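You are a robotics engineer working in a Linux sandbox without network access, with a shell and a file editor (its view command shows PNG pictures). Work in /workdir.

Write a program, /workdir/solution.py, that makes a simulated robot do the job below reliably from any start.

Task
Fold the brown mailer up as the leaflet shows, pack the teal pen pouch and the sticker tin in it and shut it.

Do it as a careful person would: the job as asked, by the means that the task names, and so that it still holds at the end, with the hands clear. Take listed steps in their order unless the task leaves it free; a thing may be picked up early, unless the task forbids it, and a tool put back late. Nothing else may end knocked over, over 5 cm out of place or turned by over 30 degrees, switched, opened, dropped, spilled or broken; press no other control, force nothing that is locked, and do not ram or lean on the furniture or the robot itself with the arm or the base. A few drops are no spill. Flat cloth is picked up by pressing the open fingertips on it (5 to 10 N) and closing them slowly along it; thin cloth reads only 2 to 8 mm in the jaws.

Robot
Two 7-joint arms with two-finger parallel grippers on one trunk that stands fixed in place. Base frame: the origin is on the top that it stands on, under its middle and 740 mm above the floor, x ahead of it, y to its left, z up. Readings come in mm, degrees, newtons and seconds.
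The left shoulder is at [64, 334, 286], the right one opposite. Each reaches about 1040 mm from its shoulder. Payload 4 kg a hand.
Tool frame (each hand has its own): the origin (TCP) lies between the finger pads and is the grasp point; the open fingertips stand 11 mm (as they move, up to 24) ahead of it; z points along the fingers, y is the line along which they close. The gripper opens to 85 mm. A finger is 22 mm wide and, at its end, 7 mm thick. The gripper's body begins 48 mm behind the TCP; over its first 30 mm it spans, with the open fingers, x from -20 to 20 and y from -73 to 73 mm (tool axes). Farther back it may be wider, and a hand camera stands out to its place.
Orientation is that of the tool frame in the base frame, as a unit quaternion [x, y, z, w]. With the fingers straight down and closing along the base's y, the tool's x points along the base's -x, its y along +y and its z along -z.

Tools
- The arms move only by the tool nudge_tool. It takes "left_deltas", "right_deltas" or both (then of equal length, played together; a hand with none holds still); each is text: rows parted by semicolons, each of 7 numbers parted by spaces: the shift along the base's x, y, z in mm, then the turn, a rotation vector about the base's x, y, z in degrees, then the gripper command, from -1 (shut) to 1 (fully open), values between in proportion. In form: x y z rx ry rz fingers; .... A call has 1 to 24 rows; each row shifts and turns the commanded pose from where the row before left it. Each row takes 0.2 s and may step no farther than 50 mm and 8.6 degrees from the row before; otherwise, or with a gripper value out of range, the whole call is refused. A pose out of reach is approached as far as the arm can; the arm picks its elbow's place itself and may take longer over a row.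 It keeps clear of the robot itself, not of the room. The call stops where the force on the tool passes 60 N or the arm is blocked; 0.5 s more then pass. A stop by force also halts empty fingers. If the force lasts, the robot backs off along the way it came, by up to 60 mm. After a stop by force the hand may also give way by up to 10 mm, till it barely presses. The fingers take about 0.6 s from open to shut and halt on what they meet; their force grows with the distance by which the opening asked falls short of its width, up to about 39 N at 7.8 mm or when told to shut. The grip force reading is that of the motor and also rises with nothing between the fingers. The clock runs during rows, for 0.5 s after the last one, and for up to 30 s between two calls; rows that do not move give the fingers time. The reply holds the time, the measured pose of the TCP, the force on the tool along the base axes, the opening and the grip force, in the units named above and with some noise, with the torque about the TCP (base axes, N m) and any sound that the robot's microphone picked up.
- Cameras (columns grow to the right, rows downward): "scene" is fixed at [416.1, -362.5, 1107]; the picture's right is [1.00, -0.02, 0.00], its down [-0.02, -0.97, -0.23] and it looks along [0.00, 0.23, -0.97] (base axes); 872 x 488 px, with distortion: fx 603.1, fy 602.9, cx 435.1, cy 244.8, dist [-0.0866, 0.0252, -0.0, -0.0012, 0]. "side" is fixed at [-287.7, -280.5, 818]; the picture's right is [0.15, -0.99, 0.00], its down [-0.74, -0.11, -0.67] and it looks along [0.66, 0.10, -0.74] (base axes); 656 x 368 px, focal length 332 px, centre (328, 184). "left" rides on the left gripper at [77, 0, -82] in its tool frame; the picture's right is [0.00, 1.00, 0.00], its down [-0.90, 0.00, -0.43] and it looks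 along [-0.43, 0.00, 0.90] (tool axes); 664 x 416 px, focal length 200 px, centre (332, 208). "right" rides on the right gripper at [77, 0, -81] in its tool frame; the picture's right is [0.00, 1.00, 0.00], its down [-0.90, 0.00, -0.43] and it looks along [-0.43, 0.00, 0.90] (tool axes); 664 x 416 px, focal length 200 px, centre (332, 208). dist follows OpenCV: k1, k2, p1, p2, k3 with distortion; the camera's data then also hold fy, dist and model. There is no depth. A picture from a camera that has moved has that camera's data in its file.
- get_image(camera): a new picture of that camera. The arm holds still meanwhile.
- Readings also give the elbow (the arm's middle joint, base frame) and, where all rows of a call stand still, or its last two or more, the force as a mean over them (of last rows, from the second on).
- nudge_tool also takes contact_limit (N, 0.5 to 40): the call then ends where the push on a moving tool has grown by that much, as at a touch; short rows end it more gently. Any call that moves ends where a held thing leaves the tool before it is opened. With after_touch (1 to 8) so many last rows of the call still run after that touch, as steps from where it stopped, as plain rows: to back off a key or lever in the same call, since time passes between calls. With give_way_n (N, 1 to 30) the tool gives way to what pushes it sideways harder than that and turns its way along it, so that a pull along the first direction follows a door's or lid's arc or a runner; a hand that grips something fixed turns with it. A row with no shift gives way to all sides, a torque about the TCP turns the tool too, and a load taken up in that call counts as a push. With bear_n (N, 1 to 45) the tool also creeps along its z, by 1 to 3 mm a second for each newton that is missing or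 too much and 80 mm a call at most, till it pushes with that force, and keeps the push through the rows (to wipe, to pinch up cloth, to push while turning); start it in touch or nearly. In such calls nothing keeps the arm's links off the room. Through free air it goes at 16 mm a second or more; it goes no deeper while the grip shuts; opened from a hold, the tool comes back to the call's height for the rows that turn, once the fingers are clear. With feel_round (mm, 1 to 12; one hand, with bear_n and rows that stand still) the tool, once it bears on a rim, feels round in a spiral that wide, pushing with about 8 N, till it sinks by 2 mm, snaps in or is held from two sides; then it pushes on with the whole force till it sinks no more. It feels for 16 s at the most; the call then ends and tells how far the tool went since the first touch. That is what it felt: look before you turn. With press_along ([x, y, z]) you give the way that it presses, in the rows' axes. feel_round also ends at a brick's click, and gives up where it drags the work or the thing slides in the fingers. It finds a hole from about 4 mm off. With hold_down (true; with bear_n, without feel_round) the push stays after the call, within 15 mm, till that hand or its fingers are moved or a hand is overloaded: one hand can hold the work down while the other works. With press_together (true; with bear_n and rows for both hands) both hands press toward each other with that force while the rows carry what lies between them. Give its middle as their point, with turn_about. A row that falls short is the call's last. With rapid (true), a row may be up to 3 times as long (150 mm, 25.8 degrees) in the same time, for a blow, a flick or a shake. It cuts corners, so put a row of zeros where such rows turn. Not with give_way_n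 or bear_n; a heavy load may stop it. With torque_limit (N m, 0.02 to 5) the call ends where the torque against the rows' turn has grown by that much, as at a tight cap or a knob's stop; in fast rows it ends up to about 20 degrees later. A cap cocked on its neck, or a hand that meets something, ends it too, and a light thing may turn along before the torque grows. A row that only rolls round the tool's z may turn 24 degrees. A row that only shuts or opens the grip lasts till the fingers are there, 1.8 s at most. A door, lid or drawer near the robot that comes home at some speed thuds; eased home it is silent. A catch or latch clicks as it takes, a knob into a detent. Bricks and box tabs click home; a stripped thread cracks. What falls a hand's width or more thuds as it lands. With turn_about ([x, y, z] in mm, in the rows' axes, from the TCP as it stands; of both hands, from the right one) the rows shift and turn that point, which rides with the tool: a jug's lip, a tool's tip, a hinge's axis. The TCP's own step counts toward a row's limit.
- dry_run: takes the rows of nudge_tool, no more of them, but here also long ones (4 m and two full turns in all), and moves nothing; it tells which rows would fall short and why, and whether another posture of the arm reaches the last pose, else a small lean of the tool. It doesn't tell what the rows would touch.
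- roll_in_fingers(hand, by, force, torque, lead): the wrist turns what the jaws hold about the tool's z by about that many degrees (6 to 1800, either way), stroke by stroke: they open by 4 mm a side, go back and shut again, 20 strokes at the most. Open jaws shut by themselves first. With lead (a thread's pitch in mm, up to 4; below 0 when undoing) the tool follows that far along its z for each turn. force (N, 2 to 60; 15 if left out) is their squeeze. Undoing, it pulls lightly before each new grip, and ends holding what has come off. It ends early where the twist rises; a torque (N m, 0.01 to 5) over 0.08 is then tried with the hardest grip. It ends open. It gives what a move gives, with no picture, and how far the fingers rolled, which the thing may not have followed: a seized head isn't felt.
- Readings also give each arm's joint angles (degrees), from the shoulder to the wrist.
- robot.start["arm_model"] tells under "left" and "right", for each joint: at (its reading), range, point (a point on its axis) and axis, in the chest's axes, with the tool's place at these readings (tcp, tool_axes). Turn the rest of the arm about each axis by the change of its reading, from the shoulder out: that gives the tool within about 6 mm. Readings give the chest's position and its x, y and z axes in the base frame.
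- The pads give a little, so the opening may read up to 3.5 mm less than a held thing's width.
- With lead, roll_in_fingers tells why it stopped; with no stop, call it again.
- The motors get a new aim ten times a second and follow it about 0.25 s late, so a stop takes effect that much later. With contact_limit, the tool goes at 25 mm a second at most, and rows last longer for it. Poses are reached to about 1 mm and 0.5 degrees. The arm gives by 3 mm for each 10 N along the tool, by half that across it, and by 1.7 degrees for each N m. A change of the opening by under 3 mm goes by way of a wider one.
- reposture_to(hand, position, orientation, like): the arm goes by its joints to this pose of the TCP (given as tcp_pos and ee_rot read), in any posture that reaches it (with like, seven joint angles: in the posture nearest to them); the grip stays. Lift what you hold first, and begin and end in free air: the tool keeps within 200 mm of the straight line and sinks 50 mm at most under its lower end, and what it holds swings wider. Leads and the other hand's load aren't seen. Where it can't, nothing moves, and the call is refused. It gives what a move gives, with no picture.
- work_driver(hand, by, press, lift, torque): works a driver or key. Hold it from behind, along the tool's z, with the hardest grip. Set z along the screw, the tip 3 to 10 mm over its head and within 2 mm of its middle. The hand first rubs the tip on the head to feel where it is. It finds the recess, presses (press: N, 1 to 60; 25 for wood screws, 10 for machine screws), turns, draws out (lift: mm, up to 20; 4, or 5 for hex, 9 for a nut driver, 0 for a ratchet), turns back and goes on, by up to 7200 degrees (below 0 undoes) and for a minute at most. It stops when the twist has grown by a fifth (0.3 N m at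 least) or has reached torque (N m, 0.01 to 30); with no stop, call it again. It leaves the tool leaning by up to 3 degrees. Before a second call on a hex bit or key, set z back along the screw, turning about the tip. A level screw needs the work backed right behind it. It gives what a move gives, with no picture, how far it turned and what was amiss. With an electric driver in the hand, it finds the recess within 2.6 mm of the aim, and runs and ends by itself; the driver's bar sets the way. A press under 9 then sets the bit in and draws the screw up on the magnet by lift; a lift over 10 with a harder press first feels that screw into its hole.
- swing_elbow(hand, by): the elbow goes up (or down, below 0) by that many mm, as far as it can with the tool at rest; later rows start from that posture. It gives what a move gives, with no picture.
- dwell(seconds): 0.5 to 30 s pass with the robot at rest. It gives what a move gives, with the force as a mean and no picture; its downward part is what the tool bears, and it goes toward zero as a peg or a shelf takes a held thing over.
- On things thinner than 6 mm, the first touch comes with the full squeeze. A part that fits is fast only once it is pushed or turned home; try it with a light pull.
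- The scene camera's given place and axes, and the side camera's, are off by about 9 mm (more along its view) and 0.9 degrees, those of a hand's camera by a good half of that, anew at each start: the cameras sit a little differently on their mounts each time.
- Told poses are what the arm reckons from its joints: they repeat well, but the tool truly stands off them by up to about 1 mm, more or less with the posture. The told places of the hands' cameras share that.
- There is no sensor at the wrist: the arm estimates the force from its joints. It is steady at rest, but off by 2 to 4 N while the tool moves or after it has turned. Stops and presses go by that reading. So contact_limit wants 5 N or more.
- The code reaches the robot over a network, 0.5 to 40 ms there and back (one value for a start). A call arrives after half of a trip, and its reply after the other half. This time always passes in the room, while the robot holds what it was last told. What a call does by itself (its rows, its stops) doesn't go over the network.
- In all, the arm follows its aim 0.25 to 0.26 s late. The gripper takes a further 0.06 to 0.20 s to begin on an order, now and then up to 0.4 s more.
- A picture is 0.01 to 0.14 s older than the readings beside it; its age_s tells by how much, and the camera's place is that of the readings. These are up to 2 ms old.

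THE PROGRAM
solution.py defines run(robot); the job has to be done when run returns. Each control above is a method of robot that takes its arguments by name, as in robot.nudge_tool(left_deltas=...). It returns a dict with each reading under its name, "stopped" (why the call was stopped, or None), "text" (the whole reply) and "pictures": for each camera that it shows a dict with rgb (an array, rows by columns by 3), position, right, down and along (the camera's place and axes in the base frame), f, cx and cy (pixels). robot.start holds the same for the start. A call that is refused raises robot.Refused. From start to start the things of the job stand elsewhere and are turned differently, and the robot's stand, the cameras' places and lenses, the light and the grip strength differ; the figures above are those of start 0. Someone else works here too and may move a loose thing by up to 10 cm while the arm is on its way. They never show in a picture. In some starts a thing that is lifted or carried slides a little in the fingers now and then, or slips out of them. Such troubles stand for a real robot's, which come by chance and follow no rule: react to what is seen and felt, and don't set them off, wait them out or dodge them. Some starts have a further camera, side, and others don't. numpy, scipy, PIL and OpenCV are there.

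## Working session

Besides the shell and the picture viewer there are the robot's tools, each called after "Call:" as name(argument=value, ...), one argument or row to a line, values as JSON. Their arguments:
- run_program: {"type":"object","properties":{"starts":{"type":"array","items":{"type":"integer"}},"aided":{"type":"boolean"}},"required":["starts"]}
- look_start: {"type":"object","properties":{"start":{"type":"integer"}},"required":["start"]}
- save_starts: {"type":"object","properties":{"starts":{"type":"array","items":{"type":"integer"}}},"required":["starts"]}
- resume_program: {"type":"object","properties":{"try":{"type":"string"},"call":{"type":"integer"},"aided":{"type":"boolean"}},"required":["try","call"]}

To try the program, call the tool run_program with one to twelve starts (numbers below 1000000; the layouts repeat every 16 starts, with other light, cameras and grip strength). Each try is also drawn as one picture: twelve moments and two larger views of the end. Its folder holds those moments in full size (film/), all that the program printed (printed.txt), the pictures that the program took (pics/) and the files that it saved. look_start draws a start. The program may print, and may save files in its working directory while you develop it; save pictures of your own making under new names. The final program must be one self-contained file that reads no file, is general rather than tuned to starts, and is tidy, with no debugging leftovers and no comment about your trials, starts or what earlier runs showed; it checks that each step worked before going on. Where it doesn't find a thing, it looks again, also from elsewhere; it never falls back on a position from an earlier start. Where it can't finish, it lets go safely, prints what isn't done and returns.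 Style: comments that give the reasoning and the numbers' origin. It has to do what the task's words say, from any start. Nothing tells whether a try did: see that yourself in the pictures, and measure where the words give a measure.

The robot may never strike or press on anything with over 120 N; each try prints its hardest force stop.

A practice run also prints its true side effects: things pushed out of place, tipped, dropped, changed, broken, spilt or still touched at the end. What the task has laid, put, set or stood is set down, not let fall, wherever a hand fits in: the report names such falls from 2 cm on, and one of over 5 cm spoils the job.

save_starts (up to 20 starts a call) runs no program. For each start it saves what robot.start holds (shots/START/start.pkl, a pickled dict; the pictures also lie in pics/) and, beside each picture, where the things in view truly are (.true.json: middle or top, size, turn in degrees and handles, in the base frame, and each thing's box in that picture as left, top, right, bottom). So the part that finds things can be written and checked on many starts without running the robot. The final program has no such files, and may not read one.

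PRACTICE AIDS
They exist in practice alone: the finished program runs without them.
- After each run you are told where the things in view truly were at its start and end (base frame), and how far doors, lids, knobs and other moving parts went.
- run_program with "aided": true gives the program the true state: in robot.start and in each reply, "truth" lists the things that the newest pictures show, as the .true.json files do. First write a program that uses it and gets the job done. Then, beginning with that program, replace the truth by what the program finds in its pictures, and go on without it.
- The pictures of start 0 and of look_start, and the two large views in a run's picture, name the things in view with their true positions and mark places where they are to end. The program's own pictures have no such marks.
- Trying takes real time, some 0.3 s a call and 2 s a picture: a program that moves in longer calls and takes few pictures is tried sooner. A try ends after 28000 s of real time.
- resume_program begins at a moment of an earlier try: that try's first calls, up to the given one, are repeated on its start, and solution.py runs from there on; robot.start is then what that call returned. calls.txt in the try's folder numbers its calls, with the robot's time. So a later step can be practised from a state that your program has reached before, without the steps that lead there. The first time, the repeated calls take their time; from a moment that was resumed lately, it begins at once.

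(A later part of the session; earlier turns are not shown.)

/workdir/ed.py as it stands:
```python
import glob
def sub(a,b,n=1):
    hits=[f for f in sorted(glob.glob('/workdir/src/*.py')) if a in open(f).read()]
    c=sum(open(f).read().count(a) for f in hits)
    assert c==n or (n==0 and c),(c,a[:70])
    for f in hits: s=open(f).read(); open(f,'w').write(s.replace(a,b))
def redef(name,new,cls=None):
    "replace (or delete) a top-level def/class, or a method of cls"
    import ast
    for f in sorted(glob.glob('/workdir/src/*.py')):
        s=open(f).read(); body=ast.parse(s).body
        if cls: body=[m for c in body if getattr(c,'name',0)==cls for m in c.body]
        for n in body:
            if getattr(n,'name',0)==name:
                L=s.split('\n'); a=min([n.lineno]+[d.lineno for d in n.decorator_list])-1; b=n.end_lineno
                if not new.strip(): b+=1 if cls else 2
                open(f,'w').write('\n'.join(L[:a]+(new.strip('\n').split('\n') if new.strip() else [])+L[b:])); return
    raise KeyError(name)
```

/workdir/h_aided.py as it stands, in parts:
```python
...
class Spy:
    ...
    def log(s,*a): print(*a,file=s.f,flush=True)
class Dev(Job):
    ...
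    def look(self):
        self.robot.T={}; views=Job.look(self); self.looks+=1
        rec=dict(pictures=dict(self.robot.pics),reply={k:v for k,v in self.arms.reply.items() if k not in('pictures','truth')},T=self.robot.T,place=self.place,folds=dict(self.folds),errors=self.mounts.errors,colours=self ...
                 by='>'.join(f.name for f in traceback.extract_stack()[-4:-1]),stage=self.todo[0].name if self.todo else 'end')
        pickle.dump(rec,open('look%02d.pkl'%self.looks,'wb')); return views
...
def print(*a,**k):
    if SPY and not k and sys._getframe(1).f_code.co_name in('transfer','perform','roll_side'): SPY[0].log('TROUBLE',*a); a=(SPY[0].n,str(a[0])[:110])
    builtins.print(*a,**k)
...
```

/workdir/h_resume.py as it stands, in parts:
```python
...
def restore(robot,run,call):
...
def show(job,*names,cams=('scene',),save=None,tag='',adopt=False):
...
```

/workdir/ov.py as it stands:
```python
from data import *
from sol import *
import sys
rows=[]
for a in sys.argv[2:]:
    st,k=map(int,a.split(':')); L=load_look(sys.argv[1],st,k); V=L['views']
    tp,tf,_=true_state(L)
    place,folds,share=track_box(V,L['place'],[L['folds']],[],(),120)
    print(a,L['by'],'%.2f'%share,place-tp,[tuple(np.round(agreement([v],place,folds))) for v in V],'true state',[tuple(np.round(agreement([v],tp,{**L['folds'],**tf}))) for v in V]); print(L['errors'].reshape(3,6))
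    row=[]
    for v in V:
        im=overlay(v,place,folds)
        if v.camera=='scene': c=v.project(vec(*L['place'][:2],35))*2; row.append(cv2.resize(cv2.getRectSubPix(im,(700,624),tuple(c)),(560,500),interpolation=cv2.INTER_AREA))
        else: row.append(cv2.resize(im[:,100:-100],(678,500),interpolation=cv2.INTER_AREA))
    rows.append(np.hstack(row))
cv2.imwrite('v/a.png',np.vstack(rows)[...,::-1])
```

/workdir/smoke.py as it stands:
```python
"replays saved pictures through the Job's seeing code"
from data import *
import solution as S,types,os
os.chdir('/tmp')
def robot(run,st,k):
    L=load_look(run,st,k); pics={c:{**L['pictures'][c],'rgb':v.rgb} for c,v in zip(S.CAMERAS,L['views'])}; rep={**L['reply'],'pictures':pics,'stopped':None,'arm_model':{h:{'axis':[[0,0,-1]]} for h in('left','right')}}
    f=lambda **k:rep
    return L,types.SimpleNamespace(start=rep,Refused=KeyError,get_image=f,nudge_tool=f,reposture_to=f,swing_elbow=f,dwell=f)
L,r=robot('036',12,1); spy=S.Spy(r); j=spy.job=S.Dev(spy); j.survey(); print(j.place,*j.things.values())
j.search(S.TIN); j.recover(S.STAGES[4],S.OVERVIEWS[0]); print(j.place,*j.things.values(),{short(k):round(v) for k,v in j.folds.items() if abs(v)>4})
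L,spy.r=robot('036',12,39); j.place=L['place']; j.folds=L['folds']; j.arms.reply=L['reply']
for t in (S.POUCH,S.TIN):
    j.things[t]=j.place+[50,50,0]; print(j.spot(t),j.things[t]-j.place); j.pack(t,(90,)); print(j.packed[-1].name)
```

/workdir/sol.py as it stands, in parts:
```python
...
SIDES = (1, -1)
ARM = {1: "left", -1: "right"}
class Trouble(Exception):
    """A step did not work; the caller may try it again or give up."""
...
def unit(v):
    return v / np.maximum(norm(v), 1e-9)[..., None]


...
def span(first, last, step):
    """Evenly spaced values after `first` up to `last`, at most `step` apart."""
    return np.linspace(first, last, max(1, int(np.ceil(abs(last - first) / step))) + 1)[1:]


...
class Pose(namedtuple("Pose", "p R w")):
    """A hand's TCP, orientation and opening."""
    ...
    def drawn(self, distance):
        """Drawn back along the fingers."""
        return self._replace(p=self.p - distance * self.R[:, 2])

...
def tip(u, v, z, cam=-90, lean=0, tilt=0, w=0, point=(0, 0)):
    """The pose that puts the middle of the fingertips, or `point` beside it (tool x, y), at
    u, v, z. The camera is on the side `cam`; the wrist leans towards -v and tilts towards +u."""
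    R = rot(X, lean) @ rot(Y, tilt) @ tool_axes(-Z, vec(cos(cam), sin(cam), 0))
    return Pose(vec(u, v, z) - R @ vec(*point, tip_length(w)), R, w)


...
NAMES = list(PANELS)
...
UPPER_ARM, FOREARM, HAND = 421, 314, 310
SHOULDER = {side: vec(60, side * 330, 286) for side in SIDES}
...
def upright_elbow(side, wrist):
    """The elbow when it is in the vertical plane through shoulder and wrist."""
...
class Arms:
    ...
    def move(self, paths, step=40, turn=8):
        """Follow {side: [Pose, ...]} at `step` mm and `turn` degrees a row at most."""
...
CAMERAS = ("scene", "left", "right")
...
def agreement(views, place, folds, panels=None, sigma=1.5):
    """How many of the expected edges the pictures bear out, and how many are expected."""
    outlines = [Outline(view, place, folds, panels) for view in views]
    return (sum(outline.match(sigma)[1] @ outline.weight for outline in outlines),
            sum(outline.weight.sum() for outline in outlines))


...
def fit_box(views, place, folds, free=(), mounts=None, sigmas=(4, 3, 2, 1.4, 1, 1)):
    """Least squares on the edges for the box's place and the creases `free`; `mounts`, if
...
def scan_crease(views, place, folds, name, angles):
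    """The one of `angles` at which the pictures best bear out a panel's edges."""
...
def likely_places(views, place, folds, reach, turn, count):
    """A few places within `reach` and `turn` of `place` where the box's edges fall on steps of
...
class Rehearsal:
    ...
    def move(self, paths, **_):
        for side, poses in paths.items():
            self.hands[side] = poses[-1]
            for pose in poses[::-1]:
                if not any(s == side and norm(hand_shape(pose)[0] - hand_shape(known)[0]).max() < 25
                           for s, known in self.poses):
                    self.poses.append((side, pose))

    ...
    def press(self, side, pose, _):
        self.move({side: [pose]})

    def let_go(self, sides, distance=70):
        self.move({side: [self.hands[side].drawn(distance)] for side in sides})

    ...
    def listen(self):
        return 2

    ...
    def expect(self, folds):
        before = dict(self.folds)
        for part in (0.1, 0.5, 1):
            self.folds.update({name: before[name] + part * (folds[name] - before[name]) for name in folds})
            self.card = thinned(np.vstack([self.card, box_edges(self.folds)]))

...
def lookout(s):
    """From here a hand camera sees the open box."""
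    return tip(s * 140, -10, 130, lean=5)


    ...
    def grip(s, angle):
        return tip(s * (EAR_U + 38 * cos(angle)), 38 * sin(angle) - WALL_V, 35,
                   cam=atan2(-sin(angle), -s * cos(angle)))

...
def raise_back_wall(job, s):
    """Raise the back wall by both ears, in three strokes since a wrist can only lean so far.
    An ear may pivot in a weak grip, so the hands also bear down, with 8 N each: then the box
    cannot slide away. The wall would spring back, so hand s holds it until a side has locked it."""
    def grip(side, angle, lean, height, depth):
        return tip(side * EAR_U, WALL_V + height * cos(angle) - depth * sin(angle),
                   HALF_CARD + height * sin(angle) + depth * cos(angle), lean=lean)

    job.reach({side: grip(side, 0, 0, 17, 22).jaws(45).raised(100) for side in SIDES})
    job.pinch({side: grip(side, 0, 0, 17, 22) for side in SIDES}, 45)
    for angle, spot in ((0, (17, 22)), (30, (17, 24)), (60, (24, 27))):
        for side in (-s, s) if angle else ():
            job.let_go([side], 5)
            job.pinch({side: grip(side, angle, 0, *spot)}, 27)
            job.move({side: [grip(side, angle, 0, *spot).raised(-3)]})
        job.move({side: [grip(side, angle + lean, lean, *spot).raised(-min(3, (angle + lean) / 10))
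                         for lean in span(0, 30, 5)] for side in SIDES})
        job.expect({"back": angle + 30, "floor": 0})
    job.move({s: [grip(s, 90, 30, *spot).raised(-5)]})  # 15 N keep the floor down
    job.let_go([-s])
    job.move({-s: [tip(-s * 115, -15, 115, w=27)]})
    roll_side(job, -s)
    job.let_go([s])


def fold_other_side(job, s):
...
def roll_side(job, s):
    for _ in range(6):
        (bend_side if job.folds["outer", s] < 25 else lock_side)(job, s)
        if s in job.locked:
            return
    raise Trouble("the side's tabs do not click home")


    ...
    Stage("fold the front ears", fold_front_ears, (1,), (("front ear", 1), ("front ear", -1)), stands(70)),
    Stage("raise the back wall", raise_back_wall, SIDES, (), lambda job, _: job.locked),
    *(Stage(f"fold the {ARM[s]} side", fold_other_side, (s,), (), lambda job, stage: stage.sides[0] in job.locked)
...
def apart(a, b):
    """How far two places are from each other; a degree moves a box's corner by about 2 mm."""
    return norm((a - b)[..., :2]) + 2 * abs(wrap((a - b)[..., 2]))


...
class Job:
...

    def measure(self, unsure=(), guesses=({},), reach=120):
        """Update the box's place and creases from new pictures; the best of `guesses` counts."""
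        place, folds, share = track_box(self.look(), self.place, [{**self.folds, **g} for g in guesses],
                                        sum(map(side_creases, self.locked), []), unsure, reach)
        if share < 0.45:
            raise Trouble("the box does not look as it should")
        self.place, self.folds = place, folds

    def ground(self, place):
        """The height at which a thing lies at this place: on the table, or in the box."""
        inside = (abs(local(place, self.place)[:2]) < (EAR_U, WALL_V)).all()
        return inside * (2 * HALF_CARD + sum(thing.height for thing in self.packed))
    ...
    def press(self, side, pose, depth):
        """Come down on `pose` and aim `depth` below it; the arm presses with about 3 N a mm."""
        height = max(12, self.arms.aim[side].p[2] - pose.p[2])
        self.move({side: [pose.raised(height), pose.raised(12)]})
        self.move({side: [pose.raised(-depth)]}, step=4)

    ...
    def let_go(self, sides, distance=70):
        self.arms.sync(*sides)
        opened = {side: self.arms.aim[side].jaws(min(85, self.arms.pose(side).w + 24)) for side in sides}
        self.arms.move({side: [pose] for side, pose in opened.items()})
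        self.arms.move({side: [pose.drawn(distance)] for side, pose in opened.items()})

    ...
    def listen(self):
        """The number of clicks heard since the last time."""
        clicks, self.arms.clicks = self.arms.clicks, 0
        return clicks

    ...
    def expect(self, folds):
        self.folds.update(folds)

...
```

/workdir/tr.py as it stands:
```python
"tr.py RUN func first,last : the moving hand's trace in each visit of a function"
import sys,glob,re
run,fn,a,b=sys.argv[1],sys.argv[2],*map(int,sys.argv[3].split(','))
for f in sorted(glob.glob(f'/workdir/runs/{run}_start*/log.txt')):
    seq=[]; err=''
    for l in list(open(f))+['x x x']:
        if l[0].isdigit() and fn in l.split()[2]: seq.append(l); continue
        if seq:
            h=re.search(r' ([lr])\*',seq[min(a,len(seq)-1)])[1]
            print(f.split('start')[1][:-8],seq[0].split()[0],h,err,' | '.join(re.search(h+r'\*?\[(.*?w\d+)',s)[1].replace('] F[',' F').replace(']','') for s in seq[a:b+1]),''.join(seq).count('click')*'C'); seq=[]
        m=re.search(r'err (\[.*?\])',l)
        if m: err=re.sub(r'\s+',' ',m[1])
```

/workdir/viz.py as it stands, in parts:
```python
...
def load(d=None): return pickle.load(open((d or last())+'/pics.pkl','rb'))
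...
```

View /workdir/v/a.png

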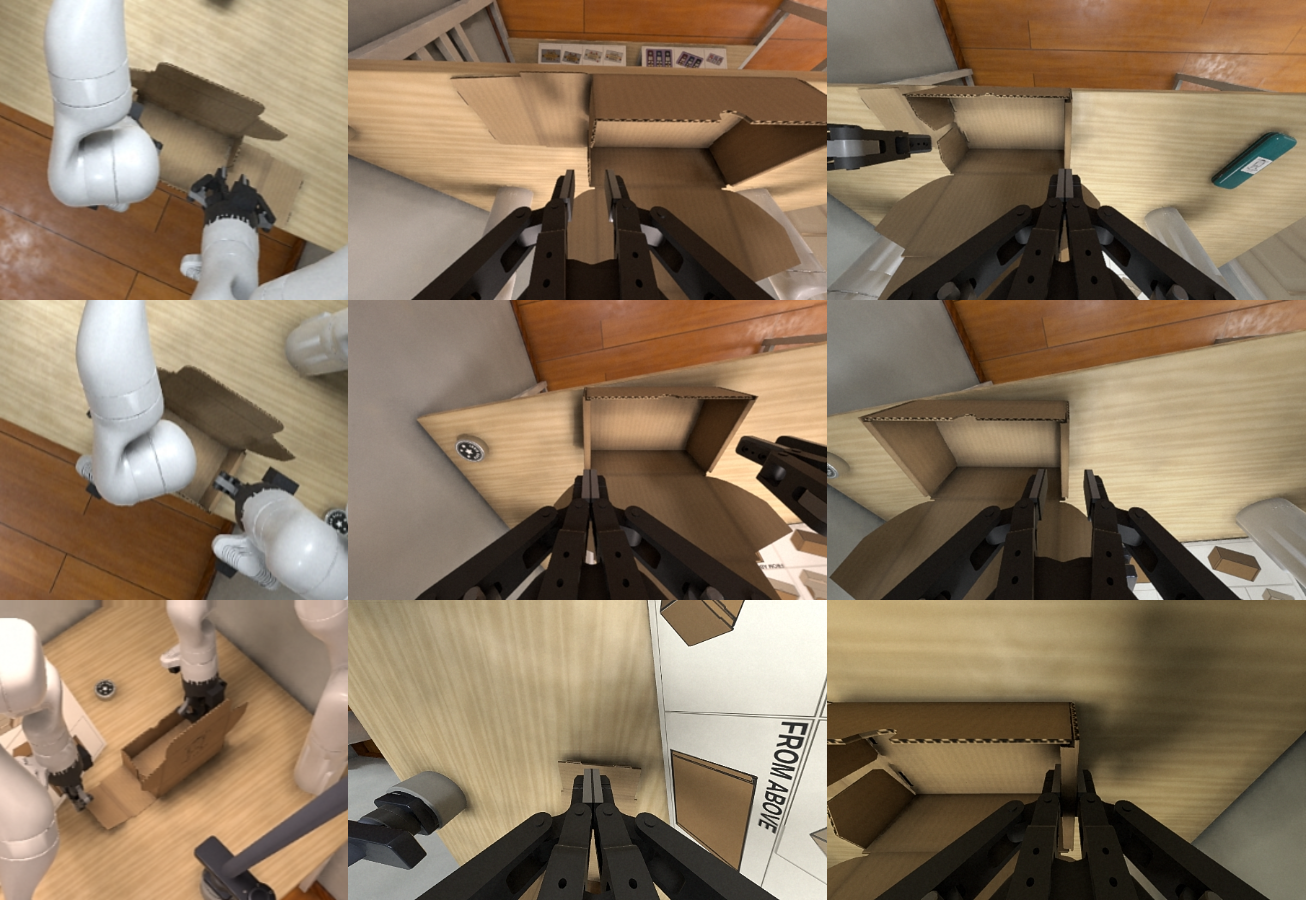

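```bash
cd /workdir && cat > e.py <<'E'
from ed import *
redef('track_box','''
def track_box(views, place, guesses, fixed, unsure, reach, mounts):
    """The box's place and creases, and the share of its edges that the pictures bear out (0.5 to
    0.8 if right, under 0.4 by chance). The creases are near those of one of the `guesses`, except
    that `unsure` ones may be anywhere. If the box is not at `place` it is sought within `reach`.
    Each clear sight of it also improves the `mounts`."""
    def fitted(start, folds, sigmas=(7, 5, 3.5, 2.5, 1.7, 1.2, 1), improve=None):
        free = [name for name in NAMES if name in unsure or abs(folds[name]) > 4 and name not in fixed]
        state = fit_box(views, start, folds, free, improve, sigmas)
        found, expected = agreement(views, *state)
        return *state, found / (expected + 20)

    states = [fitted(place, folds) for folds in guesses]
    if max(share for _, _, share in states) < 0.53:
        states += [fitted(start, folds) for folds in guesses
                   for start in likely_places(views, place, folds, reach, 32, 4)]
    place, folds, share = max(states, key=lambda state: state[2])
    for name in unsure:
        folds[name] = scan_crease(views, place, folds, name, np.arange(-18, 121, 2))
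    return fitted(place, folds, (4, 2.5, 1.7, 1.2, 1), mounts if share > 0.45 else None)
''')
redef('measure','''
    def measure(self, unsure=(), guesses=({},), reach=120):
        """Update the box's place and creases from new pictures; the best of `guesses` counts.
        It takes less to confirm a place than to believe in a new one."""
        place, folds, share = track_box(
            self.look(), self.place, [{**self.folds, **guess} for guess in guesses],
            sum(map(side_creases, self.locked), []), unsure, reach, self.mounts)
        if share < (0.33 if apart(place, self.place) < 10 else 0.43):
            raise Trouble("the box does not look as it should")
        self.place, self.folds = place, folds
''',cls='Job')
sub('''    roll_side(job, -s)
    job.let_go([s])
''','''    roll_side(job, -s)
    job.let_go([s])
    job.expect({"back": 86})
''')
sub('raise_back_wall, SIDES, (), lambda','raise_back_wall, SIDES, ("back",), lambda')
E
python3 e.py; sed -i 's/,\[\],(),120)/,[],(),120,None)/' ov.py; tail -3 runs/054_start212/log.txt | cut -c1-150; tail -2 runs/054_start212/calls.txt | cut -c1-100
cat > x2.py <<'E'

def run(robot):
    job=restore(robot,"054_start212",CALL); N=[('top',1),('top',-1),('inner',1),('inner',-1),'back','front','lid']
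    show(job,*N,cams=CAMERAS,adopt=True)
    for s in SIDES:
        job.move({s:[tip(s*95,-5,110,lean=8)]}); job.press(s,tip(s*95,-5,66,lean=8),12); show(job,*N,cams=CAMERAS); job.move({s:[tip(s*95,-5,110,lean=8),lookout(s)]}); print(job.listen()); show(job,*N,cams=CAMERAS)
E
echo "CALL=$(tail -1 runs/054_start212/calls.txt | grep -o '^ *[0-9]*')" > y2.py; cat y2.py; ./mk h_aided.py h_resume.py x2.py y2.py
```

```text
410 760s travel>go_to l[139 -10 131] F[-3 -3 0] w0 r*[-141 -10 130] F[-1 -5 2] w0
LOOK 49 [331 163  80] moved 2 err [-5.8  1.   0.9] lid=96(88) w+=89(74) t-=80(90) i-=100(90)
LOOK 50 [331 163  80] moved 0 err [-5.5  0.9  0.9] w+=89(77) t-=80(90) i-=100(90)
415 760.4 s get_image
416 760.5 s get_image
CALL=416
```

Call:
resume_program(
  try="054_start212",
  call=416,
  aided=true,
)

```text
start 212: the program ran to its end; ended at 772 s after 23 calls; force stops 0; side effects: none; picture: runs/056_start212/film.png
truly, at the start (base frame, mm): brown mailer middle [227.0, -31.0, 2.0], turned 73.0 degrees; teal pen pouch middle [267.0, -419.0, 11.0], turned 74.0 degrees; brown mailer inside top [224.0, -30.0, 3.0], turned 73.0 degrees; sticker tin middle [101.0, 224.0, 9.0], turned -22.0 degrees; brown mailer right front ear middle [345.0, 59.0, 2.0], turned to -0.0 degrees (shut 90.0, open 0.0); brown mailer left front ear middle [275.0, -171.0, 2.0], turned to -0.0 degrees (shut 90.0, open 0.0); brown mailer left inner wall middle [170.0, -222.0, 2.0], turned to 0.0 degrees (shut 90.0, open 0.0); brown mailer left wall top middle [180.0, -189.0, 2.0], turned to 0.0 degrees (shut 90.0, open 0.0); brown mailer front wall middle [311.0, -57.0, 2.0], turned to 0.0 degrees (shut 90.0, open 0.0); brown mailer left outer wall middle [190.0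, -156.0, 2.0], turned to -0.0 degrees (shut 90.0, open 0.0); brown mailer right inner wall middle [285.0, 159.0, 2.0], turned to 0.0 degrees (shut 90.0, open 0.0); brown mailer right wall top middle [275.0, 127.0, 2.0], turned to 0.0 degrees (shut 90.0, open 0.0); brown mailer right outer wall middle [265.0, 93.0, 2.0], turned to -0.0 degrees (shut 90.0, open 0.0)
truly, at the end (base frame, mm): brown mailer middle [337.0, 161.0, 2.0], turned 79.0 degrees; teal pen pouch middle [342.0, 159.0, 14.0], turned 172.0 degrees; brown mailer inside top [333.0, 162.0, 3.0], turned 79.0 degrees; brown mailer right wall top middle [355.0, 255.0, 65.0], turned to 88.5 degrees (shut 90.0, open 0.0); brown mailer left wall top middle [319.0, 68.0, 65.0], turned to 84.8 degrees (shut 90.0, open 0.0); brown mailer right lid wing middle [346.0, 249.0, 42.0], turned to 88.1 degrees (shut 90.0, open 0.0); brown mailer left lid wing middle [313.0, 76.0, 42.0], turned to 87.9 degrees (shut 90.0, open 0.0); brown mailer right outer wall middle [355.0, 258.0, 33.0], turned to 89.5 degrees (shut 90.0, open 0.0); brown mailer left outer wall middle [318.0, 64.0, 33.0], turned to 89.6 degrees (shut 90.0, open 0.0); brown mailer right front ear middle [389.0, 248.0, 34.0], turned to 89.4 degrees (shut 90.0, open 0.0); brown mailer right inner wall middle [354.0, 251.0, 34.0], turned to 91.8 degrees (shut 90.0, open 0.0); brown mailer left inner wall middle [319.0, 71.0, 34.0], turned to 95.5 degrees (shut 90.0, open 0.0); brown mailer left front ear middle [353.0, 61.0, 34.0], turned to 89.5 degrees (shut 90.0, open 0.0); brown mailer right back ear middle [320.0, 261.0, 34.0], turned to 89.4 degrees (shut 90.0, open 0.0); brown mailer left back ear middle [285.0, 74.0, 34.0], turned to 89.5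 degrees (shut 90.0, open 0.0); brown mailer lid middle [329.0, 163.0, 65.0], turned to 95.4 degrees (shut 90.0, open 0.0)
truly, parts that move: brown mailer right front ear turns from 90 (shut) to 0 (open) degrees: -0 at the start, -31 to 149.2 on the way, 89.4 at the end; brown mailer left front ear turns from 90 (shut) to 0 (open) degrees: -0 at the start, -31 to 151.2 on the way, 89.5 at the end; brown mailer left inner wall turns from 90 (shut) to 0 (open) degrees: 0 at the start, 0 to 108.6 on the way, 95.5 at the end; brown mailer left wall top turns from 90 (shut) to 0 (open) degrees: 0 at the start, -0.4 to 84.8 on the way, 84.8 at the end; brown mailer front wall turns from 90 (shut) to 0 (open) degrees: 0 at the start, 0 to 147.7 on the way, 83.9 at the end; brown mailer left outer wall turns from 90 (shut) to 0 (open) degrees: -0 at the start, -0 to 90.4 on the way, 89.6 at the end; brown mailer right inner wall turns from 90 (shut) to 0 (open) degrees: 0 at the start, 0 to 110.1 on the way, 91.8 at the end; brown mailer right wall top turns from 90 (shut) to 0 (open) degrees: 0 at the start, 0 to 88.6 on the way, 88.5 at the end
419  t+=87 t-=80 i+=93 i-=100 back=? front=? lid=96 
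425  t+=89 t-=80 i+=92 i-=100 back=? front=84 lid=95 l*[95 -5 67] F[-1 4 36] w0 r[-141 -4 130] F[-2 -5 2] w0
0
429  t+=88 t-=80 i+=92 i-=100 back=? front=? lid=95 l*[140 -10 129] F[-3 -3 1] w0 r[-141 -4 130] F[-2 -6 3] w0
435  t+=88 t-=85 i+=? i-=96 back=84 front=84 lid=95 l[140 -10 130] F[-3 -3 1] w0 r*[-94 -5 67] F[-8 -4 25] w0
0
439  t+=88 t-=85 i+=92 i-=96 back=? front=? lid=95 l[140 -10 130] F[-3 -2 1] w0 r*[-140 -10 131] F[-1 -6 2] w0
```

```bash
cd /workdir && cat > fb.py <<'E'
import pickle,glob,sys
for d in sorted(sum([glob.glob(f'runs/{r}_start*') for r in sys.argv[1:]],[])):
    out={'front wall':[],'back wall':[]}; stages=[]
    for f in sorted(glob.glob(d+'/look*.pkl'),key=lambda f:int(f.split('look')[1][:-4])):
        L=pickle.load(open(f,'rb'))
        if L['stage'] not in stages: stages.append(L['stage'])
        for k,o in out.items():
            if k in L['T']:
                a=L['T'][k]['now']
                if a>50 and (not o or abs(o[-1][1]-a)>1.2): o.append((len(stages)-1,a))
    print(d[5:],*[k[0]+' '+' '.join('%d:%.0f'%x for x in o) for k,o in out.items()],sep='  ')
E
python3 fb.py 052 053 054
```

```text
052_start208  f 0:88 6:89 6:84  b 4:89 5:85
052_start211  f 0:90  b 4:89 5:85 9:90
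052_start212  f 0:88 4:80 4:75 4:72  b 4:78 4:80 4:81 4:82
052_start215  f 0:90  b 4:89 5:85 9:89
052_start216  f 0:88 5:90  b 4:89 5:85 9:88
052_start217  f 0:88 5:90  b 4:89 5:85 9:89
052_start218  f 0:90  b 
052_start219  f 0:89 6:87  b 4:89 5:85 9:86
052_start220  f 0:89 6:86  b 4:90 5:85 9:86
052_start222  f   b 
053_start218  f 0:90  b 0:91 0:92 0:91 1:85 5:89
054_start212  f 0:88 5:90 6:84  b 4:91 4:83 9:84
054_start222  f 0:88 5:90 6:87 9:89  b 4:90 5:85 9:88
054_start305  f 0:88  b 4:90
054_start306  f 0:89  b 4:90 5:85 9:87
054_start309  f 0:90 6:84  b 4:90 5:85
054_start310  f 0:91  b 4:90 5:85 9:89
054_start313  f 0:89  b 4:90 4:92 4:91
054_start317  f 0:88 4:63  b 4:90
054_start318  f 0:88  b 
054_start319  f 0:90 6:84  b 4:91 5:85
```

```bash
cd /workdir && ./mk h_aided.py && python3 smoke.py
```

```text
[238.8 118.1 115.8] [ 198. -292.   10.] [249. 366.   0.]
[239.2 117.7 115.8] [ 198. -292.   10.] [249. 366.   0.] {}
True [-8.  -5.  94.2]
pen pouch
True [ -7.   -4.  -80.8]
sticker tin
```

Call:
run_program(
  starts=[318,319],
  aided=true,
)

```text
start 318: the program ran to its end; ended at 774 s after 456 calls; force stops 0; side effects: none; picture: runs/057_start318/film.png
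truly, at the start (base frame, mm): brown mailer middle [138.0, 160.0, 2.0], turned 129.0 degrees; teal pen pouch middle [72.0, 545.0, 11.0], turned 164.0 degrees; brown mailer inside top [135.0, 157.0, 3.0], turned 129.0 degrees; sticker tin middle [37.0, -133.0, 9.0], turned -142.0 degrees; mailer leaflet middle [454.0, 195.0, 133.0], turned -73.0 degrees; brown mailer left front ear middle [281.0, 122.0, 2.0], turned to -0.0 degrees (shut 90.0, open 0.0); brown mailer left inner wall middle [264.0, 6.0, 2.0], turned to 0.0 degrees (shut 90.0, open 0.0); brown mailer left wall top middle [242.0, 32.0, 2.0], turned to 0.0 degrees (shut 90.0, open 0.0); brown mailer left outer wall middle [220.0, 59.0, 2.0], turned to -0.0 degrees (shut 90.0, open 0.0); brown mailer front wall middle [206.0, 215.0, 2.0], turned to 0.0 degrees (shut 90.0, open 0.0); brown mailer left back ear middle [147.0, 12.0, 2.0], turned to 0.0 degrees (shut 90.0, open 0.0); brown mailer back wall middle [70.0, 104.0, 2.0], turned to -0.0 degrees (shut 90.0, open 0.0); brown mailer left lid wing middle [72.0, -36.0, 2.0], turned to 0.0 degrees (shut 90.0, open 0.0)
truly, at the end (base frame, mm): brown mailer middle [290.0, -158.0, 2.0], turned 89.0 degrees; teal pen pouch middle [293.0, -157.0, 14.0], turned 177.0 degrees; sticker tin middle [292.0, -159.0, 34.0], turned 136.0 degrees; brown mailer right wall top middle [292.0, -62.0, 65.0], turned to 89.3 degrees (shut 90.0, open 0.0); brown mailer left wall top middle [288.0, -253.0, 65.0], turned to 90.9 degrees (shut 90.0, open 0.0); brown mailer right lid wing middle [289.0, -70.0, 42.0], turned to 88.9 degrees (shut 90.0, open 0.0); brown mailer left lid wing middle [286.0, -245.0, 42.0], turned to 88.9 degrees (shut 90.0, open 0.0); brown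 mailer right outer wall middle [292.0, -59.0, 33.0], turned to 89.6 degrees (shut 90.0, open 0.0); brown mailer left outer wall middle [288.0, -256.0, 33.0], turned to 89.6 degrees (shut 90.0, open 0.0); brown mailer right inner wall middle [292.0, -66.0, 34.0], turned to 90.0 degrees (shut 90.0, open 0.0); brown mailer left inner wall middle [288.0, -249.0, 33.0], turned to 88.4 degrees (shut 90.0, open 0.0); brown mailer left back ear middle [256.0, -252.0, 32.0], turned to 89.5 degrees (shut 90.0, open 0.0); brown mailer right back ear middle [260.0, -62.0, 32.0], turned to 89.5 degrees (shut 90.0, open 0.0); brown mailer lid middle [287.0, -158.0, 65.0], turned to 90.5 degrees (shut 90.0, open 0.0); brown mailer tuck flap middle [342.0, -159.0, 38.0], turned to 88.8 degrees (shut 90.0, open 0.0); brown mailer front wall middle [346.0, -159.0, 33.0], turned to 89.6 degrees (shut 90.0, open 0.0)
truly, parts that move: brown mailer left front ear turns from 90 (shut) to 0 (open) degrees: -0 at the start, -27.9 to 150.3 on the way, 89.5 at the end; brown mailer left inner wall turns from 90 (shut) to 0 (open) degrees: 0 at the start, 0 to 108.8 on the way, 88.4 at the end; brown mailer left wall top turns from 90 (shut) to 0 (open) degrees: 0 at the start, -0.1 to 99.6 on the way, 90.9 at the end; brown mailer left outer wall turns from 90 (shut) to 0 (open) degrees: -0 at the start, -0 to 90.4 on the way, 89.6 at the end; brown mailer front wall turns from 90 (shut) to 0 (open) degrees: 0 at the start, 0 to 146.9 on the way, 89.6 at the end; brown mailer left back ear turns from 90 (shut) to 0 (open) degrees: 0 at the start, 0 to 170.2 on the way, 89.5 at the end; brown mailer back wall turns from 90 (shut) to 0 (open) degrees: -0 at the start, -0.2 to 89.4 on the way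, 88.7 at the end; brown mailer left lid wing turns from 90 (shut) to 0 (open) degrees: 0 at the start, 0 to 96.2 on the way, 88.9 at the end
DONE 773.0

start 319: the program ran to its end; ended at 681 s after 399 calls; force stops 0; side effects: none; picture: runs/057_start319/film.png
truly, at the start (base frame, mm): brown mailer middle [253.0, 16.0, 2.0], turned 121.0 degrees; teal pen pouch middle [186.0, -298.0, 11.0], turned 10.0 degrees; brown mailer inside top [250.0, 13.0, 3.0], turned 121.0 degrees; sticker tin middle [270.0, 236.0, 9.0], turned 99.0 degrees; brown mailer front wall middle [328.0, 61.0, 2.0], turned to 0.0 degrees (shut 90.0, open 0.0); brown mailer right front ear middle [265.0, 163.0, 2.0], turned to -0.0 degrees (shut 90.0, open 0.0); brown mailer left front ear middle [389.0, -42.0, 2.0], turned to -0.0 degrees (shut 90.0, open 0.0); brown mailer left inner wall middle [356.0, -155.0, 2.0], turned to 0.0 degrees (shut 90.0, open 0.0); brown mailer left wall top middle [338.0, -126.0, 2.0], turned to 0.0 degrees (shut 90.0, open 0.0); brown mailer left outer wall middle [320.0, -96.0, 2.0], turned to -0.0 degrees (shut 90.0, open 0.0); brown mailer right outer wall middle [186.0, 127.0, 2.0], turned to -0.0 degrees (shut 90.0, open 0.0); brown mailer right wall top middle [168.0, 157.0, 2.0], turned to 0.0 degrees (shut 90.0, open 0.0); brown mailer left back ear middle [241.0, -132.0, 2.0], turned to 0.0 degrees (shut 90.0, open 0.0); brown mailer right inner wall middle [150.0, 186.0, 2.0], turned to 0.0 degrees (shut 90.0, open 0.0); brown mailer back wall middle [178.0, -30.0, 2.0], turned to -0.0 degrees (shut 90.0, open 0.0); brown mailer right back ear middle [117.0, 73.0, 2.0], turned to 0.0 degrees (shut 90.0, open 0.0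)
truly, at the end (base frame, mm): brown mailer middle [298.0, -38.0, 2.0], turned 100.0 degrees; teal pen pouch middle [305.0, -39.0, 14.0], turned 10.0 degrees; brown mailer inside top [294.0, -39.0, 3.0], turned 100.0 degrees; sticker tin middle [306.0, -36.0, 34.0], turned 148.0 degrees; brown mailer left wall top middle [314.0, -132.0, 65.0], turned to 86.8 degrees (shut 90.0, open 0.0); brown mailer right wall top middle [283.0, 56.0, 65.0], turned to 82.2 degrees (shut 90.0, open 0.0); brown mailer left lid wing middle [310.0, -125.0, 42.0], turned to 88.9 degrees (shut 90.0, open 0.0); brown mailer right lid wing middle [281.0, 47.0, 42.0], turned to 89.0 degrees (shut 90.0, open 0.0); brown mailer left outer wall middle [315.0, -135.0, 33.0], turned to 89.5 degrees (shut 90.0, open 0.0); brown mailer right outer wall middle [282.0, 59.0, 33.0], turned to 89.6 degrees (shut 90.0, open 0.0); brown mailer left inner wall middle [314.0, -128.0, 34.0], turned to 92.5 degrees (shut 90.0, open 0.0); brown mailer right inner wall middle [283.0, 52.0, 34.0], turned to 97.1 degrees (shut 90.0, open 0.0); brown mailer left front ear middle [348.0, -126.0, 34.0], turned to 89.4 degrees (shut 90.0, open 0.0); brown mailer right front ear middle [317.0, 61.0, 34.0], turned to 89.5 degrees (shut 90.0, open 0.0); brown mailer left back ear middle [282.0, -137.0, 33.0], turned to 89.5 degrees (shut 90.0, open 0.0); brown mailer right back ear middle [250.0, 50.0, 33.0], turned to 89.5 degrees (shut 90.0, open 0.0)
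truly, parts that move: brown mailer front wall turns from 90 (shut) to 0 (open) degrees: 0 at the start, 0 to 150 on the way, 84.3 at the end; brown mailer right front ear turns from 90 (shut) to 0 (open) degrees: -0 at the start, -41 to 151 on the way, 89.5 at the end; brown mailer left front ear turns from 90 (shut) to 0 (open) degrees: -0 at the start, -41 to 148.7 on the way, 89.4 at the end; brown mailer left inner wall turns from 90 (shut) to 0 (open) degrees: 0 at the start, -0.6 to 109.2 on the way, 92.5 at the end; brown mailer left wall top turns from 90 (shut) to 0 (open) degrees: 0 at the start, -0.6 to 88.8 on the way, 86.8 at the end; brown mailer left outer wall turns from 90 (shut) to 0 (open) degrees: -0 at the start, -0 to 90.4 on the way, 89.5 at the end; brown mailer right outer wall turns from 90 (shut) to 0 (open) degrees: -0 at the start, -0 to 90.4 on the way, 89.6 at the end; brown mailer right wall top turns from 90 (shut) to 0 (open) degrees: 0 at the start, 0 to 88.8 on the way, 82.2 at the end
DONE 680.3
```

```bash
cd /workdir && ./lo 057 319 | cut -c1-330 | tail -9; for r in 057_start319 057_start318 054_start309 054_start212 054_start310; do echo $r; grep -A12 "pack the pen" runs/$r/log.txt >/dev/null; awk '/pack the pen/{f=1} /pack the st/{f=0} f&&/>put/' runs/$r/log.txt | grep -o "[lr]\*[^w]*w[0-9]*" | tr '\n' ';'; echo; done; python3 tr.py 057 lock_side 14,20 | cut -c1-230
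```

```text
136 raise the back wall: L20 back=92(92) be-=90(88); L21 mv6 i+=15(10); L22 mv16 back=83(92) lid=-4(0) w+=8(0) t+=43(48) i+=26(17) fe-=88(98) be-=95(93); {197 row 1 (left hand): the held thing left the tool; the command} {209 click, click} L23 mv34 w+=8(0) o+=90(90) t+=84(90) i+=96(90) fe-=88(98) be-=86(88);
212 right side: L24 be+=90(90) w+=8(0); L25 w+=8(0); L26 w+=8(0) o-=4(0) i-=-0(9); L27 w+=8(0) t-=44(46) i-=22(17); {249 row 1 (right hand): the held thing left the tool; the comman} {259 click, click} L28 w+=8(0) o-=90(90) t-=87(90) i-=92(90);
262 pack the pen pouch: L29 be-=90(90); L31 w+=8(0);
    TRANSFER pouch 0 -1 y0 lean0 [ 286 -538 119] [286 -40 189]
298 pack the sticker tin: L37 w+=8(0);
    TRANSFER r tin 0 1 y0 lean0 [326 510 0] [285 -40 99]
326 crease the tuck flap: L43 w+=8(0); L44 tuck=38(33) w+=8(0);
351 wings in: L45 w+=8(0); L46 mv5 back=88(88) lid=57(56) tuck=29(28) w+=88(89) w-=88(89);
373 shut the lid: L48 mv5 ERR[-3.8, -0.3, -0.1] ;
057_start319
r*[0 2 18] F[-0 5 0] w52;r*[1 2 19] F[-1 4 0] w57;r*[1 -23 102] F[-1 6 -1] w57;
057_start318
l*[-1 1 19] F[3 -0 6] w52;l*[-0 2 20] F[4 0 3] w57;l*[-0 -23 103] F[3 1 3] w57;
054_start309
r*[-1 4 18] F[-5 -1 -1] w52;r*[-1 5 19] F[-5 -1 -1] w57;r*[-1 -20 102] F[-4 0 -2] w57;
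054_start212
r*[-0 2 19] F[0 -3 3] w52;r*[0 2 20] F[0 -3 3] w57;r*[-0 -23 103] F[-1 -4 3] w57;
054_start310
r*[-273 35 12] F[2 -0 4] w52;r*[-273 35 13] F[2 1 4] w57;r*[-272 35 103] F[1 1 2] w57;l*[2 -0 18] F[3 1 1] w52;l*[2 0 19] F[2 2 -1] w57;l*[2 -24 102] F[2 2 -0] w57;
318 223 r [-1. -1.1 0.2] -94 -5 78 F0 -3 1 w36 | -93 -5 77 F-1 -3 1 w0 | -92 -5 66 F0 7 36 w0 | -93 -5 139 F1 -3 2 w0 CC
318 286 l [-1.6 -0.4 -0.1] 93 -6 77 F6 1 3 w0 | 92 -7 66 F10 6 35 w0 | 93 -6 139 F5 0 3 w0 CC
319 193 l [0.3 0.6 0.3] 95 -5 78 F-2 2 1 w36 | 93 -5 78 F-3 1 2 w0 | 92 -5 67 F2 10 36 w0 | 93 -5 140 F-2 2 0 w0 CC
319 243 r [-0. 0.5 0. ] -95 -5 78 F-2 7 -2 w36 | -93 -5 78 F-3 8 -2 w0 | -92 -5 67 F-6 15 33 w0 | -93 -5 140 F-3 7 -2 w0 CC
```

```bash
cd /workdir && W=140 ./lg 057 319 166 212; python3 - <<'E'
import pickle
for r in ('057_start319','054_start212','057_start318','053_start218'):
    L=pickle.load(open(f'/workdir/runs/{r}/look{21 if r[:3]!="053" else 3:02d}.pkl','rb')); print(r,L['stage'],{k:v for k,v in L['reply'].items() if 'grip' in k or 'width' in k})
E
```

```text
166 319s raise_back_wall>pinch l[95 45 32] F[-2 3 9] w3 r*[-96 45 32] F[-3 4 -1] w27
167 320s raise_back_wall>pinch l[95 45 32] F[-3 3 10] w3 r*[-95 44 31] F[-3 7 -1] w3
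168 321s perform>raise_back_wall l[95 45 32] F[-4 4 10] w3 r*[-95 44 31] F[-4 8 8] w3
169 322s perform>raise_back_wall l*[95 31 22] F[-5 4 9] w3 r*[-95 31 22] F[-4 11 9] w3
170 323s perform>raise_back_wall l[95 31 22] F[-5 4 8] w3 r*[-95 31 22] F[-5 10 14] w3
171 325s raise_back_wall>let_go l*[95 31 23] F[-3 3 1] w27 r[-95 30 21] F[-5 9 12] w3
172 326s raise_back_wall>let_go l*[96 -6 80] F[-1 4 1] w27 r[-95 30 21] F[-4 9 12] w3
173 327s perform>raise_back_wall l*[116 -17 112] F[-3 3 2] w27 r[-95 30 21] F[-4 9 12] w3
174 331s travel>go_to l*[247 -2 98] F[-2 1 1] w0 r[-95 30 21] F[-4 9 11] w3
LOOK 20 [346 -14  89] moved 3 err [-0.3  0.3  0. ] back=92(92) be-=90(88)
178 333s lift_flap>sweep l*[247 8 -0] F[-2 -0 8] w0 r[-95 32 21] F[-4 9 11] w3
179 334s lift_flap>sweep l*[240 8 0] F[9 0 7] w0 r[-96 32 21] F[-4 10 11] w3
180 337s lift_flap>sweep l*[208 1 52] F[2 3 1] w0 r[-99 32 21] F[-8 9 11] w3
181 338s bend_side>lift_flap l*[247 -2 74] F[-4 0 2] w0 r[-98 32 21] F[-7 8 11] w3
LOOK 21 [349 -17  88] moved 6 err [-0.4  1.5  0.2] i+=15(10)
185 340s lift_flap>sweep l*[248 7 -0] F[-3 1 6] w0 r[-95 32 21] F[-7 8 10] w3
186 341s lift_flap>sweep l*[237 8 -0] F[5 3 7] w0 r[-95 32 21] F[-7 8 11] w3
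187 344s lift_flap>sweep l*[203 1 50] F[2 4 -1] w0 r[-95 32 21] F[-7 9 10] w3
188 349s roll_side>bend_side l*[59 1 43] F[-3 -1 5] w0 r[-94 31 19] F[-7 8 5] w3
189 351s roll_side>bend_side l*[179 -5 152] F[-3 1 0] w85 r[-94 31 19] F[-6 7 5] w3
LOOK 22 [357 -21  85] moved 16 err [0.3 0.6 0.3] back=83(92) lid=-4(0) w+=8(0) t+=43(48) i+=26(17) fe-=88(98) be-=95(93)
193 368s roll_side>lock_side l*[187 -6 55] F[-4 2 3] w46 r[-93 34 19] F[-7 6 7] w3
194 371s roll_side>lock_side l*[79 -6 58] F[-2 4 2] w46 r[-93 34 19] F[-5 6 7] w3
195 374s roll_side>lock_side l*[76 -6 36] F[0 4 5] w46 r[-93 34 19] F[-5 6 6] w3
196 375s lock_side>draw l*[79 -6 30] F[-3 1 5] w41 r[-93 34 19] F[-5 6 6] w3
197 376s lock_side>draw l*[81 -5 23] F[-3 2 5] w36 r[-93 34 19] F[-5 5 -1] w3 | stopped: stopped in row 1 (left hand): the held thing left t
198 377s lock_side>draw l*[82 -5 24] F[-4 4 4] w36 r*[-92 35 20] F[-6 6 -1] w3
199 378s lock_side>draw l*[85 -5 17] F[-3 2 4] w32 r[-92 35 20] F[-5 8 -1] w3
200 379s lock_side>draw l*[87 -6 12] F[-2 2 5] w27 r[-92 36 20] F[-5 6 -1] w3
201 381s lock_side>draw l*[89 -5 13] F[-4 3 1] w24 r[-92 35 20] F[-5 6 -2] w3
202 382s lock_side>draw l*[91 -5 14] F[-4 2 1] w22 r[-92 35 20] F[-4 7 -1] w3
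203 383s lock_side>draw l*[93 -5 15] F[-4 3 1] w18 r[-92 35 21] F[-5 7 -1] w3
204 384s roll_side>lock_side l*[96 -5 14] F[-3 1 1] w9 r[-92 35 20] F[-7 8 -2] w3
205 386s roll_side>lock_side l*[96 -5 13] F[-4 3 2] w10 r[-92 35 20] F[-5 6 -2] w3
206 387s roll_side>lock_side l*[95 -5 12] F[-2 2 0] w36 r[-92 35 20] F[-5 5 -2] w3
207 388s roll_side>lock_side l*[95 -5 78] F[-2 2 1] w36 r[-92 35 20] F[-5 6 -1] w3
208 389s lock_side>press l*[93 -5 78] F[-3 1 2] w0 r[-92 35 20] F[-5 6 -1] w3
209 391s lock_side>press l*[92 -5 67] F[2 10 36] w0 r[-92 35 20] F[-5 7 -0] w3 | heard: click, click
210 392s roll_side>lock_side l*[93 -5 140] F[-2 2 0] w0 r[-92 35 20] F[-6 7 -1] w3
211 393s raise_back_wall>let_go l[93 -5 140] F[-3 2 1] w0 r*[-92 35 21] F[-7 7 -1] w27
212 394s raise_back_wall>let_go l[93 -5 140] F[-3 3 1] w0 r*[-90 -0 82] F[-5 9 -2] w27
LOOK 23 [342 -12  92] moved 34 err [-0.5  0.1  0.1] w+=8(0) o+=90(90) t+=84(90) i+=96(90) fe-=88(98) be-=86(88)
===== fold the right side
PLAN -1[341 -11  92] +1[288 -40 100] +1 -1 +1 -1
057_start319 raise the back wall {'left_width': 0.0, 'left_grip_force': 20.0, 'right_width': 3.1, 'right_grip_force': 20.0}
054_start212 raise the back wall {'left_width': 3.0, 'left_grip_force': 17.9, 'right_width': 0.0, 'right_grip_force': 18.2}
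057_start318 fold the front ears {'left_width': 60.1, 'left_grip_force': 0.0, 'right_width': 60.1, 'right_grip_force': 0.0}
053_start218 raise the back wall {'left_width': 44.8, 'left_grip_force': 0.1, 'right_width': 44.8, 'right_grip_force': 0.0}
```

```bash
cd /workdir && cat > e.py <<'E'
from ed import *
sub('''    cannot slide away. The wall would spring back, so hand s holds it until a side has locked it."""''','''    cannot slide away. The wall would spring back, so hand s holds it until a side has locked it.
    It stops at 87 degrees: under 84 the ears prop the side up, over 90 the side hits a wing."""''')
sub("((0, (17, 22)), (30, (17, 24)), (60, (24, 27)))","((0, (17, 22)), (29, (17, 24)), (58, (24, 27)))")
sub("for lean in span(0, 30, 5)] for side in SIDES})","for lean in span(0, 29, 5)] for side in SIDES})")
sub('"back": angle + 30,','"back": angle + 29,')
sub("grip(s, 90, 30, *spot)","grip(s, 87, 29, *spot)")
sub('''    job.let_go([s])
    job.expect({"back": 86})
''','''    job.let_go([s])
''')
E
python3 e.py; ./mk h_aided.py; cat > el.py <<'E'
from sol import *
import sys,kin
np.set_printoptions(precision=0,suppress=True,linewidth=190)
def follow(sd,q,p,R):
    k=kin.K[ARM[sd]]
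    for part in list(1/np.arange(12,0,-1))+[1]:
        t,S,P,A=k.fk(q); e=np.r_[(p-t)/300,Rotation.from_matrix(R@S.T).as_rotvec()]; J=np.r_[np.cross(A,t-P).T/300,A.T]
        q=q+part*np.degrees(J.T@np.linalg.solve(J@J.T+1e-6*np.eye(6),e))
    return q
for run in sys.argv[1:]:
    rows=[l.split() for l in open(f'runs/{run}/joints.txt')]; names={l.split()[0]:' '.join(l.split()[2:4]) for l in open(f'runs/{run}/log.txt') if l[0].isdigit()}
    for sd,o in ((1,2),(-1,19)):
        prev=None; out=[]
        for r in rows:
            d=np.array(r[o:o+17],float); P=Pose(d[:3],Rotation.from_quat(d[3:7]).as_matrix(),0); w=P.drawn(HAND).p; up=upright_elbow(sd,w); lat=unit(np.cross(Z,w-SHOULDER[sd])); dev=(d[7:10]-up)@lat
            if prev is not None and abs(d[10:]-prev[10:]).max()>5:
                k=kin.K[ARM[sd]]; q=follow(sd,prev[10:],*k.fk(d[10:])[:2]); pd=(k.fk(q)[2][3]-up)@lat
                if abs(dev)>60 or abs(pd-dev)>15: print(sd,r[0],names[r[0]].split('>')[-1].split()[0],'dev %.0f pred %.0f was %.0f'%(dev,pd,pdev),d[10:])
            prev=d; pdev=dev
E
python3 el.py 057_start319
```

```text
1 2 untwist dev 5 pred 77 was 62 [ 11.   2.  -1.  87.   0.  92. -12.]
1 16 sweep dev 85 pred 83 was 13 [  6.  43. -24. 110.  -6.  44. -52.]
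1 23 sweep dev 101 pred 93 was 18 [  4.  43. -29. 112.  -4.  43. -57.]
1 24 fold_front_wall dev 106 pred 107 was 101 [ 12.  42. -30. 118.  -6.  33. -62.]
1 26 fold_front_wall dev 99 pred 97 was 107 [  3.  40. -30. 110.  -4.  47. -57.]
1 48 go_to dev 80 pred 83 was 46 [ -4.  27. -30. 128.  12.  45. -26.]
1 52 pick dev 84 pred 82 was 80 [  2.  38. -24. 131.  21.  31. -32.]
1 55 go_to dev 73 pred 74 was 84 [-35.  35. -22. 128.  53.  34.  28.]
1 58 put dev 77 pred 75 was 69 [-43.  24. -32. 124.  39.  46.  44.]
1 62 go_to dev 116 pred 119 was 77 [ 31.  46. -38.  87.  25.  77. -16.]
1 66 slide dev 121 pred 120 was 116 [ 32.  52. -36.  90.  29.  69. -18.]
1 68 slide dev 111 pred 114 was 122 [ 38.  61. -36.  69.  40.  81.  11.]
1 70 slide dev 106 pred 104 was 111 [ 38.  54. -39.  64.  38.  91.  14.]
1 123 go_to dev 127 pred 126 was 23 [  3.  34. -46. 108.  29.  52.   0.]
1 124 go_to dev 169 pred 168 was 127 [ -6.  40. -58. 106.  40.  58.  43.]
1 125 raise_elbow dev 53 pred 169 was 169 [ 17.  28. -20. 106.  12.  47.  69.]
1 132 fold_front_ears dev -96 pred -94 was -23 [ 64.  40.  33. 109. -32.  41. -73.]
1 174 go_to dev -76 pred -75 was -17 [ 41.  26.  35. 118. -20.  52. -82.]
1 180 sweep dev -23 pred -38 was -56 [ 17.  28.  11. 127. -36.  37. -66.]
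1 185 sweep dev -49 pred -33 was -50 [ 32.  34.  18. 133. -35.  18. -71.]
1 194 lock_side dev 83 pred 85 was 30 [ -3.  41. -23. 119. -43.  31.  27.]
1 313 go_to dev 60 pred -8 was -13 [-53.  24. -24. 126.  17.  34. 107.]
1 366 fold_wings dev -46 pred -85 was -10 [  67.   28.   22.  105.  -20.   55. -134.]
1 378 go_to dev 85 pred 86 was 27 [ 40.  24. -38. 107.  18.  55.  85.]
1 383 shut_lid dev 92 pred 91 was 85 [ 48.  38. -28. 115.  30.  34.  74.]
1 390 shut_lid dev 91 pred 89 was 91 [ 41.  26. -38. 109.  20.  52.  82.]
-1 31 go_to dev -122 pred -131 was -39 [ 31.  28. -48. 128.  34.  62. -29.]
-1 32 go_to dev -149 pred -149 was -122 [ 30.  35. -50. 140.  41.  58. -19.]
-1 33 raise_elbow dev -45 pred -148 was -149 [ 54.  25. -16. 140.  28.  46.   2.]
-1 40 go_to dev 49 pred 16 was -41 [ -3.  39.  17. 112.  15.  52.  38.]
-1 76 go_to dev 70 pred 67 was 42 [  67.   25.   33.  120.  -26.   50. -106.]
-1 80 press dev 73 pred 73 was 70 [ 60.  36.  26. 124. -36.  37. -96.]
-1 94 fold_back_ear dev 70 pred 71 was 71 [  66.   26.   33.  120.  -25.   50. -106.]
-1 99 go_to dev 62 pred 63 was 71 [ 58.  19.  36. 132. -22.  42. -95.]
-1 108 lift_flap dev 63 pred 63 was 40 [ 50.  28.  27. 135. -32.  31. -85.]
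-1 115 fold_back_ear dev 61 pred 63 was 34 [  62.   36.   22.  123.  -34.   34. -103.]
-1 116 fold_back_ear dev 62 pred 62 was 61 [  68.   25.   29.  120.  -24.   46. -111.]
-1 132 fold_front_ears dev 106 pred 104 was 31 [ 63.  38.  37. 113. -35.  40. -64.]
-1 224 go_to dev 82 pred 81 was 21 [ 40.  26.  38. 119. -20.  52. -77.]
-1 243 lock_side dev -17 pred -35 was 41 [  0.  31.  -4. 124. -31.  37.  24.]
-1 244 lock_side dev -72 pred -73 was -17 [ -7.  38. -20. 126. -51.  31.  38.]
-1 292 go_to dev -31 pred 5 was 29 [ 41.  26. -11. 114.   7.  40.  43.]
-1 385 shut_lid dev 65 pred 61 was 56 [  54.   38.   25.   96.  -25.   74. -100.]
-1 386 shut_lid dev 60 pred 61 was 65 [ 46.  52.  21.  82. -27.  90. -98.]
-1 387 shut_lid dev 71 pred 72 was 60 [  63.   33.   28.  108.  -23.   49. -103.]
-1 389 shut_lid dev 65 pred 66 was 71 [  65.   26.   31.  103.  -18.   59. -108.]
```

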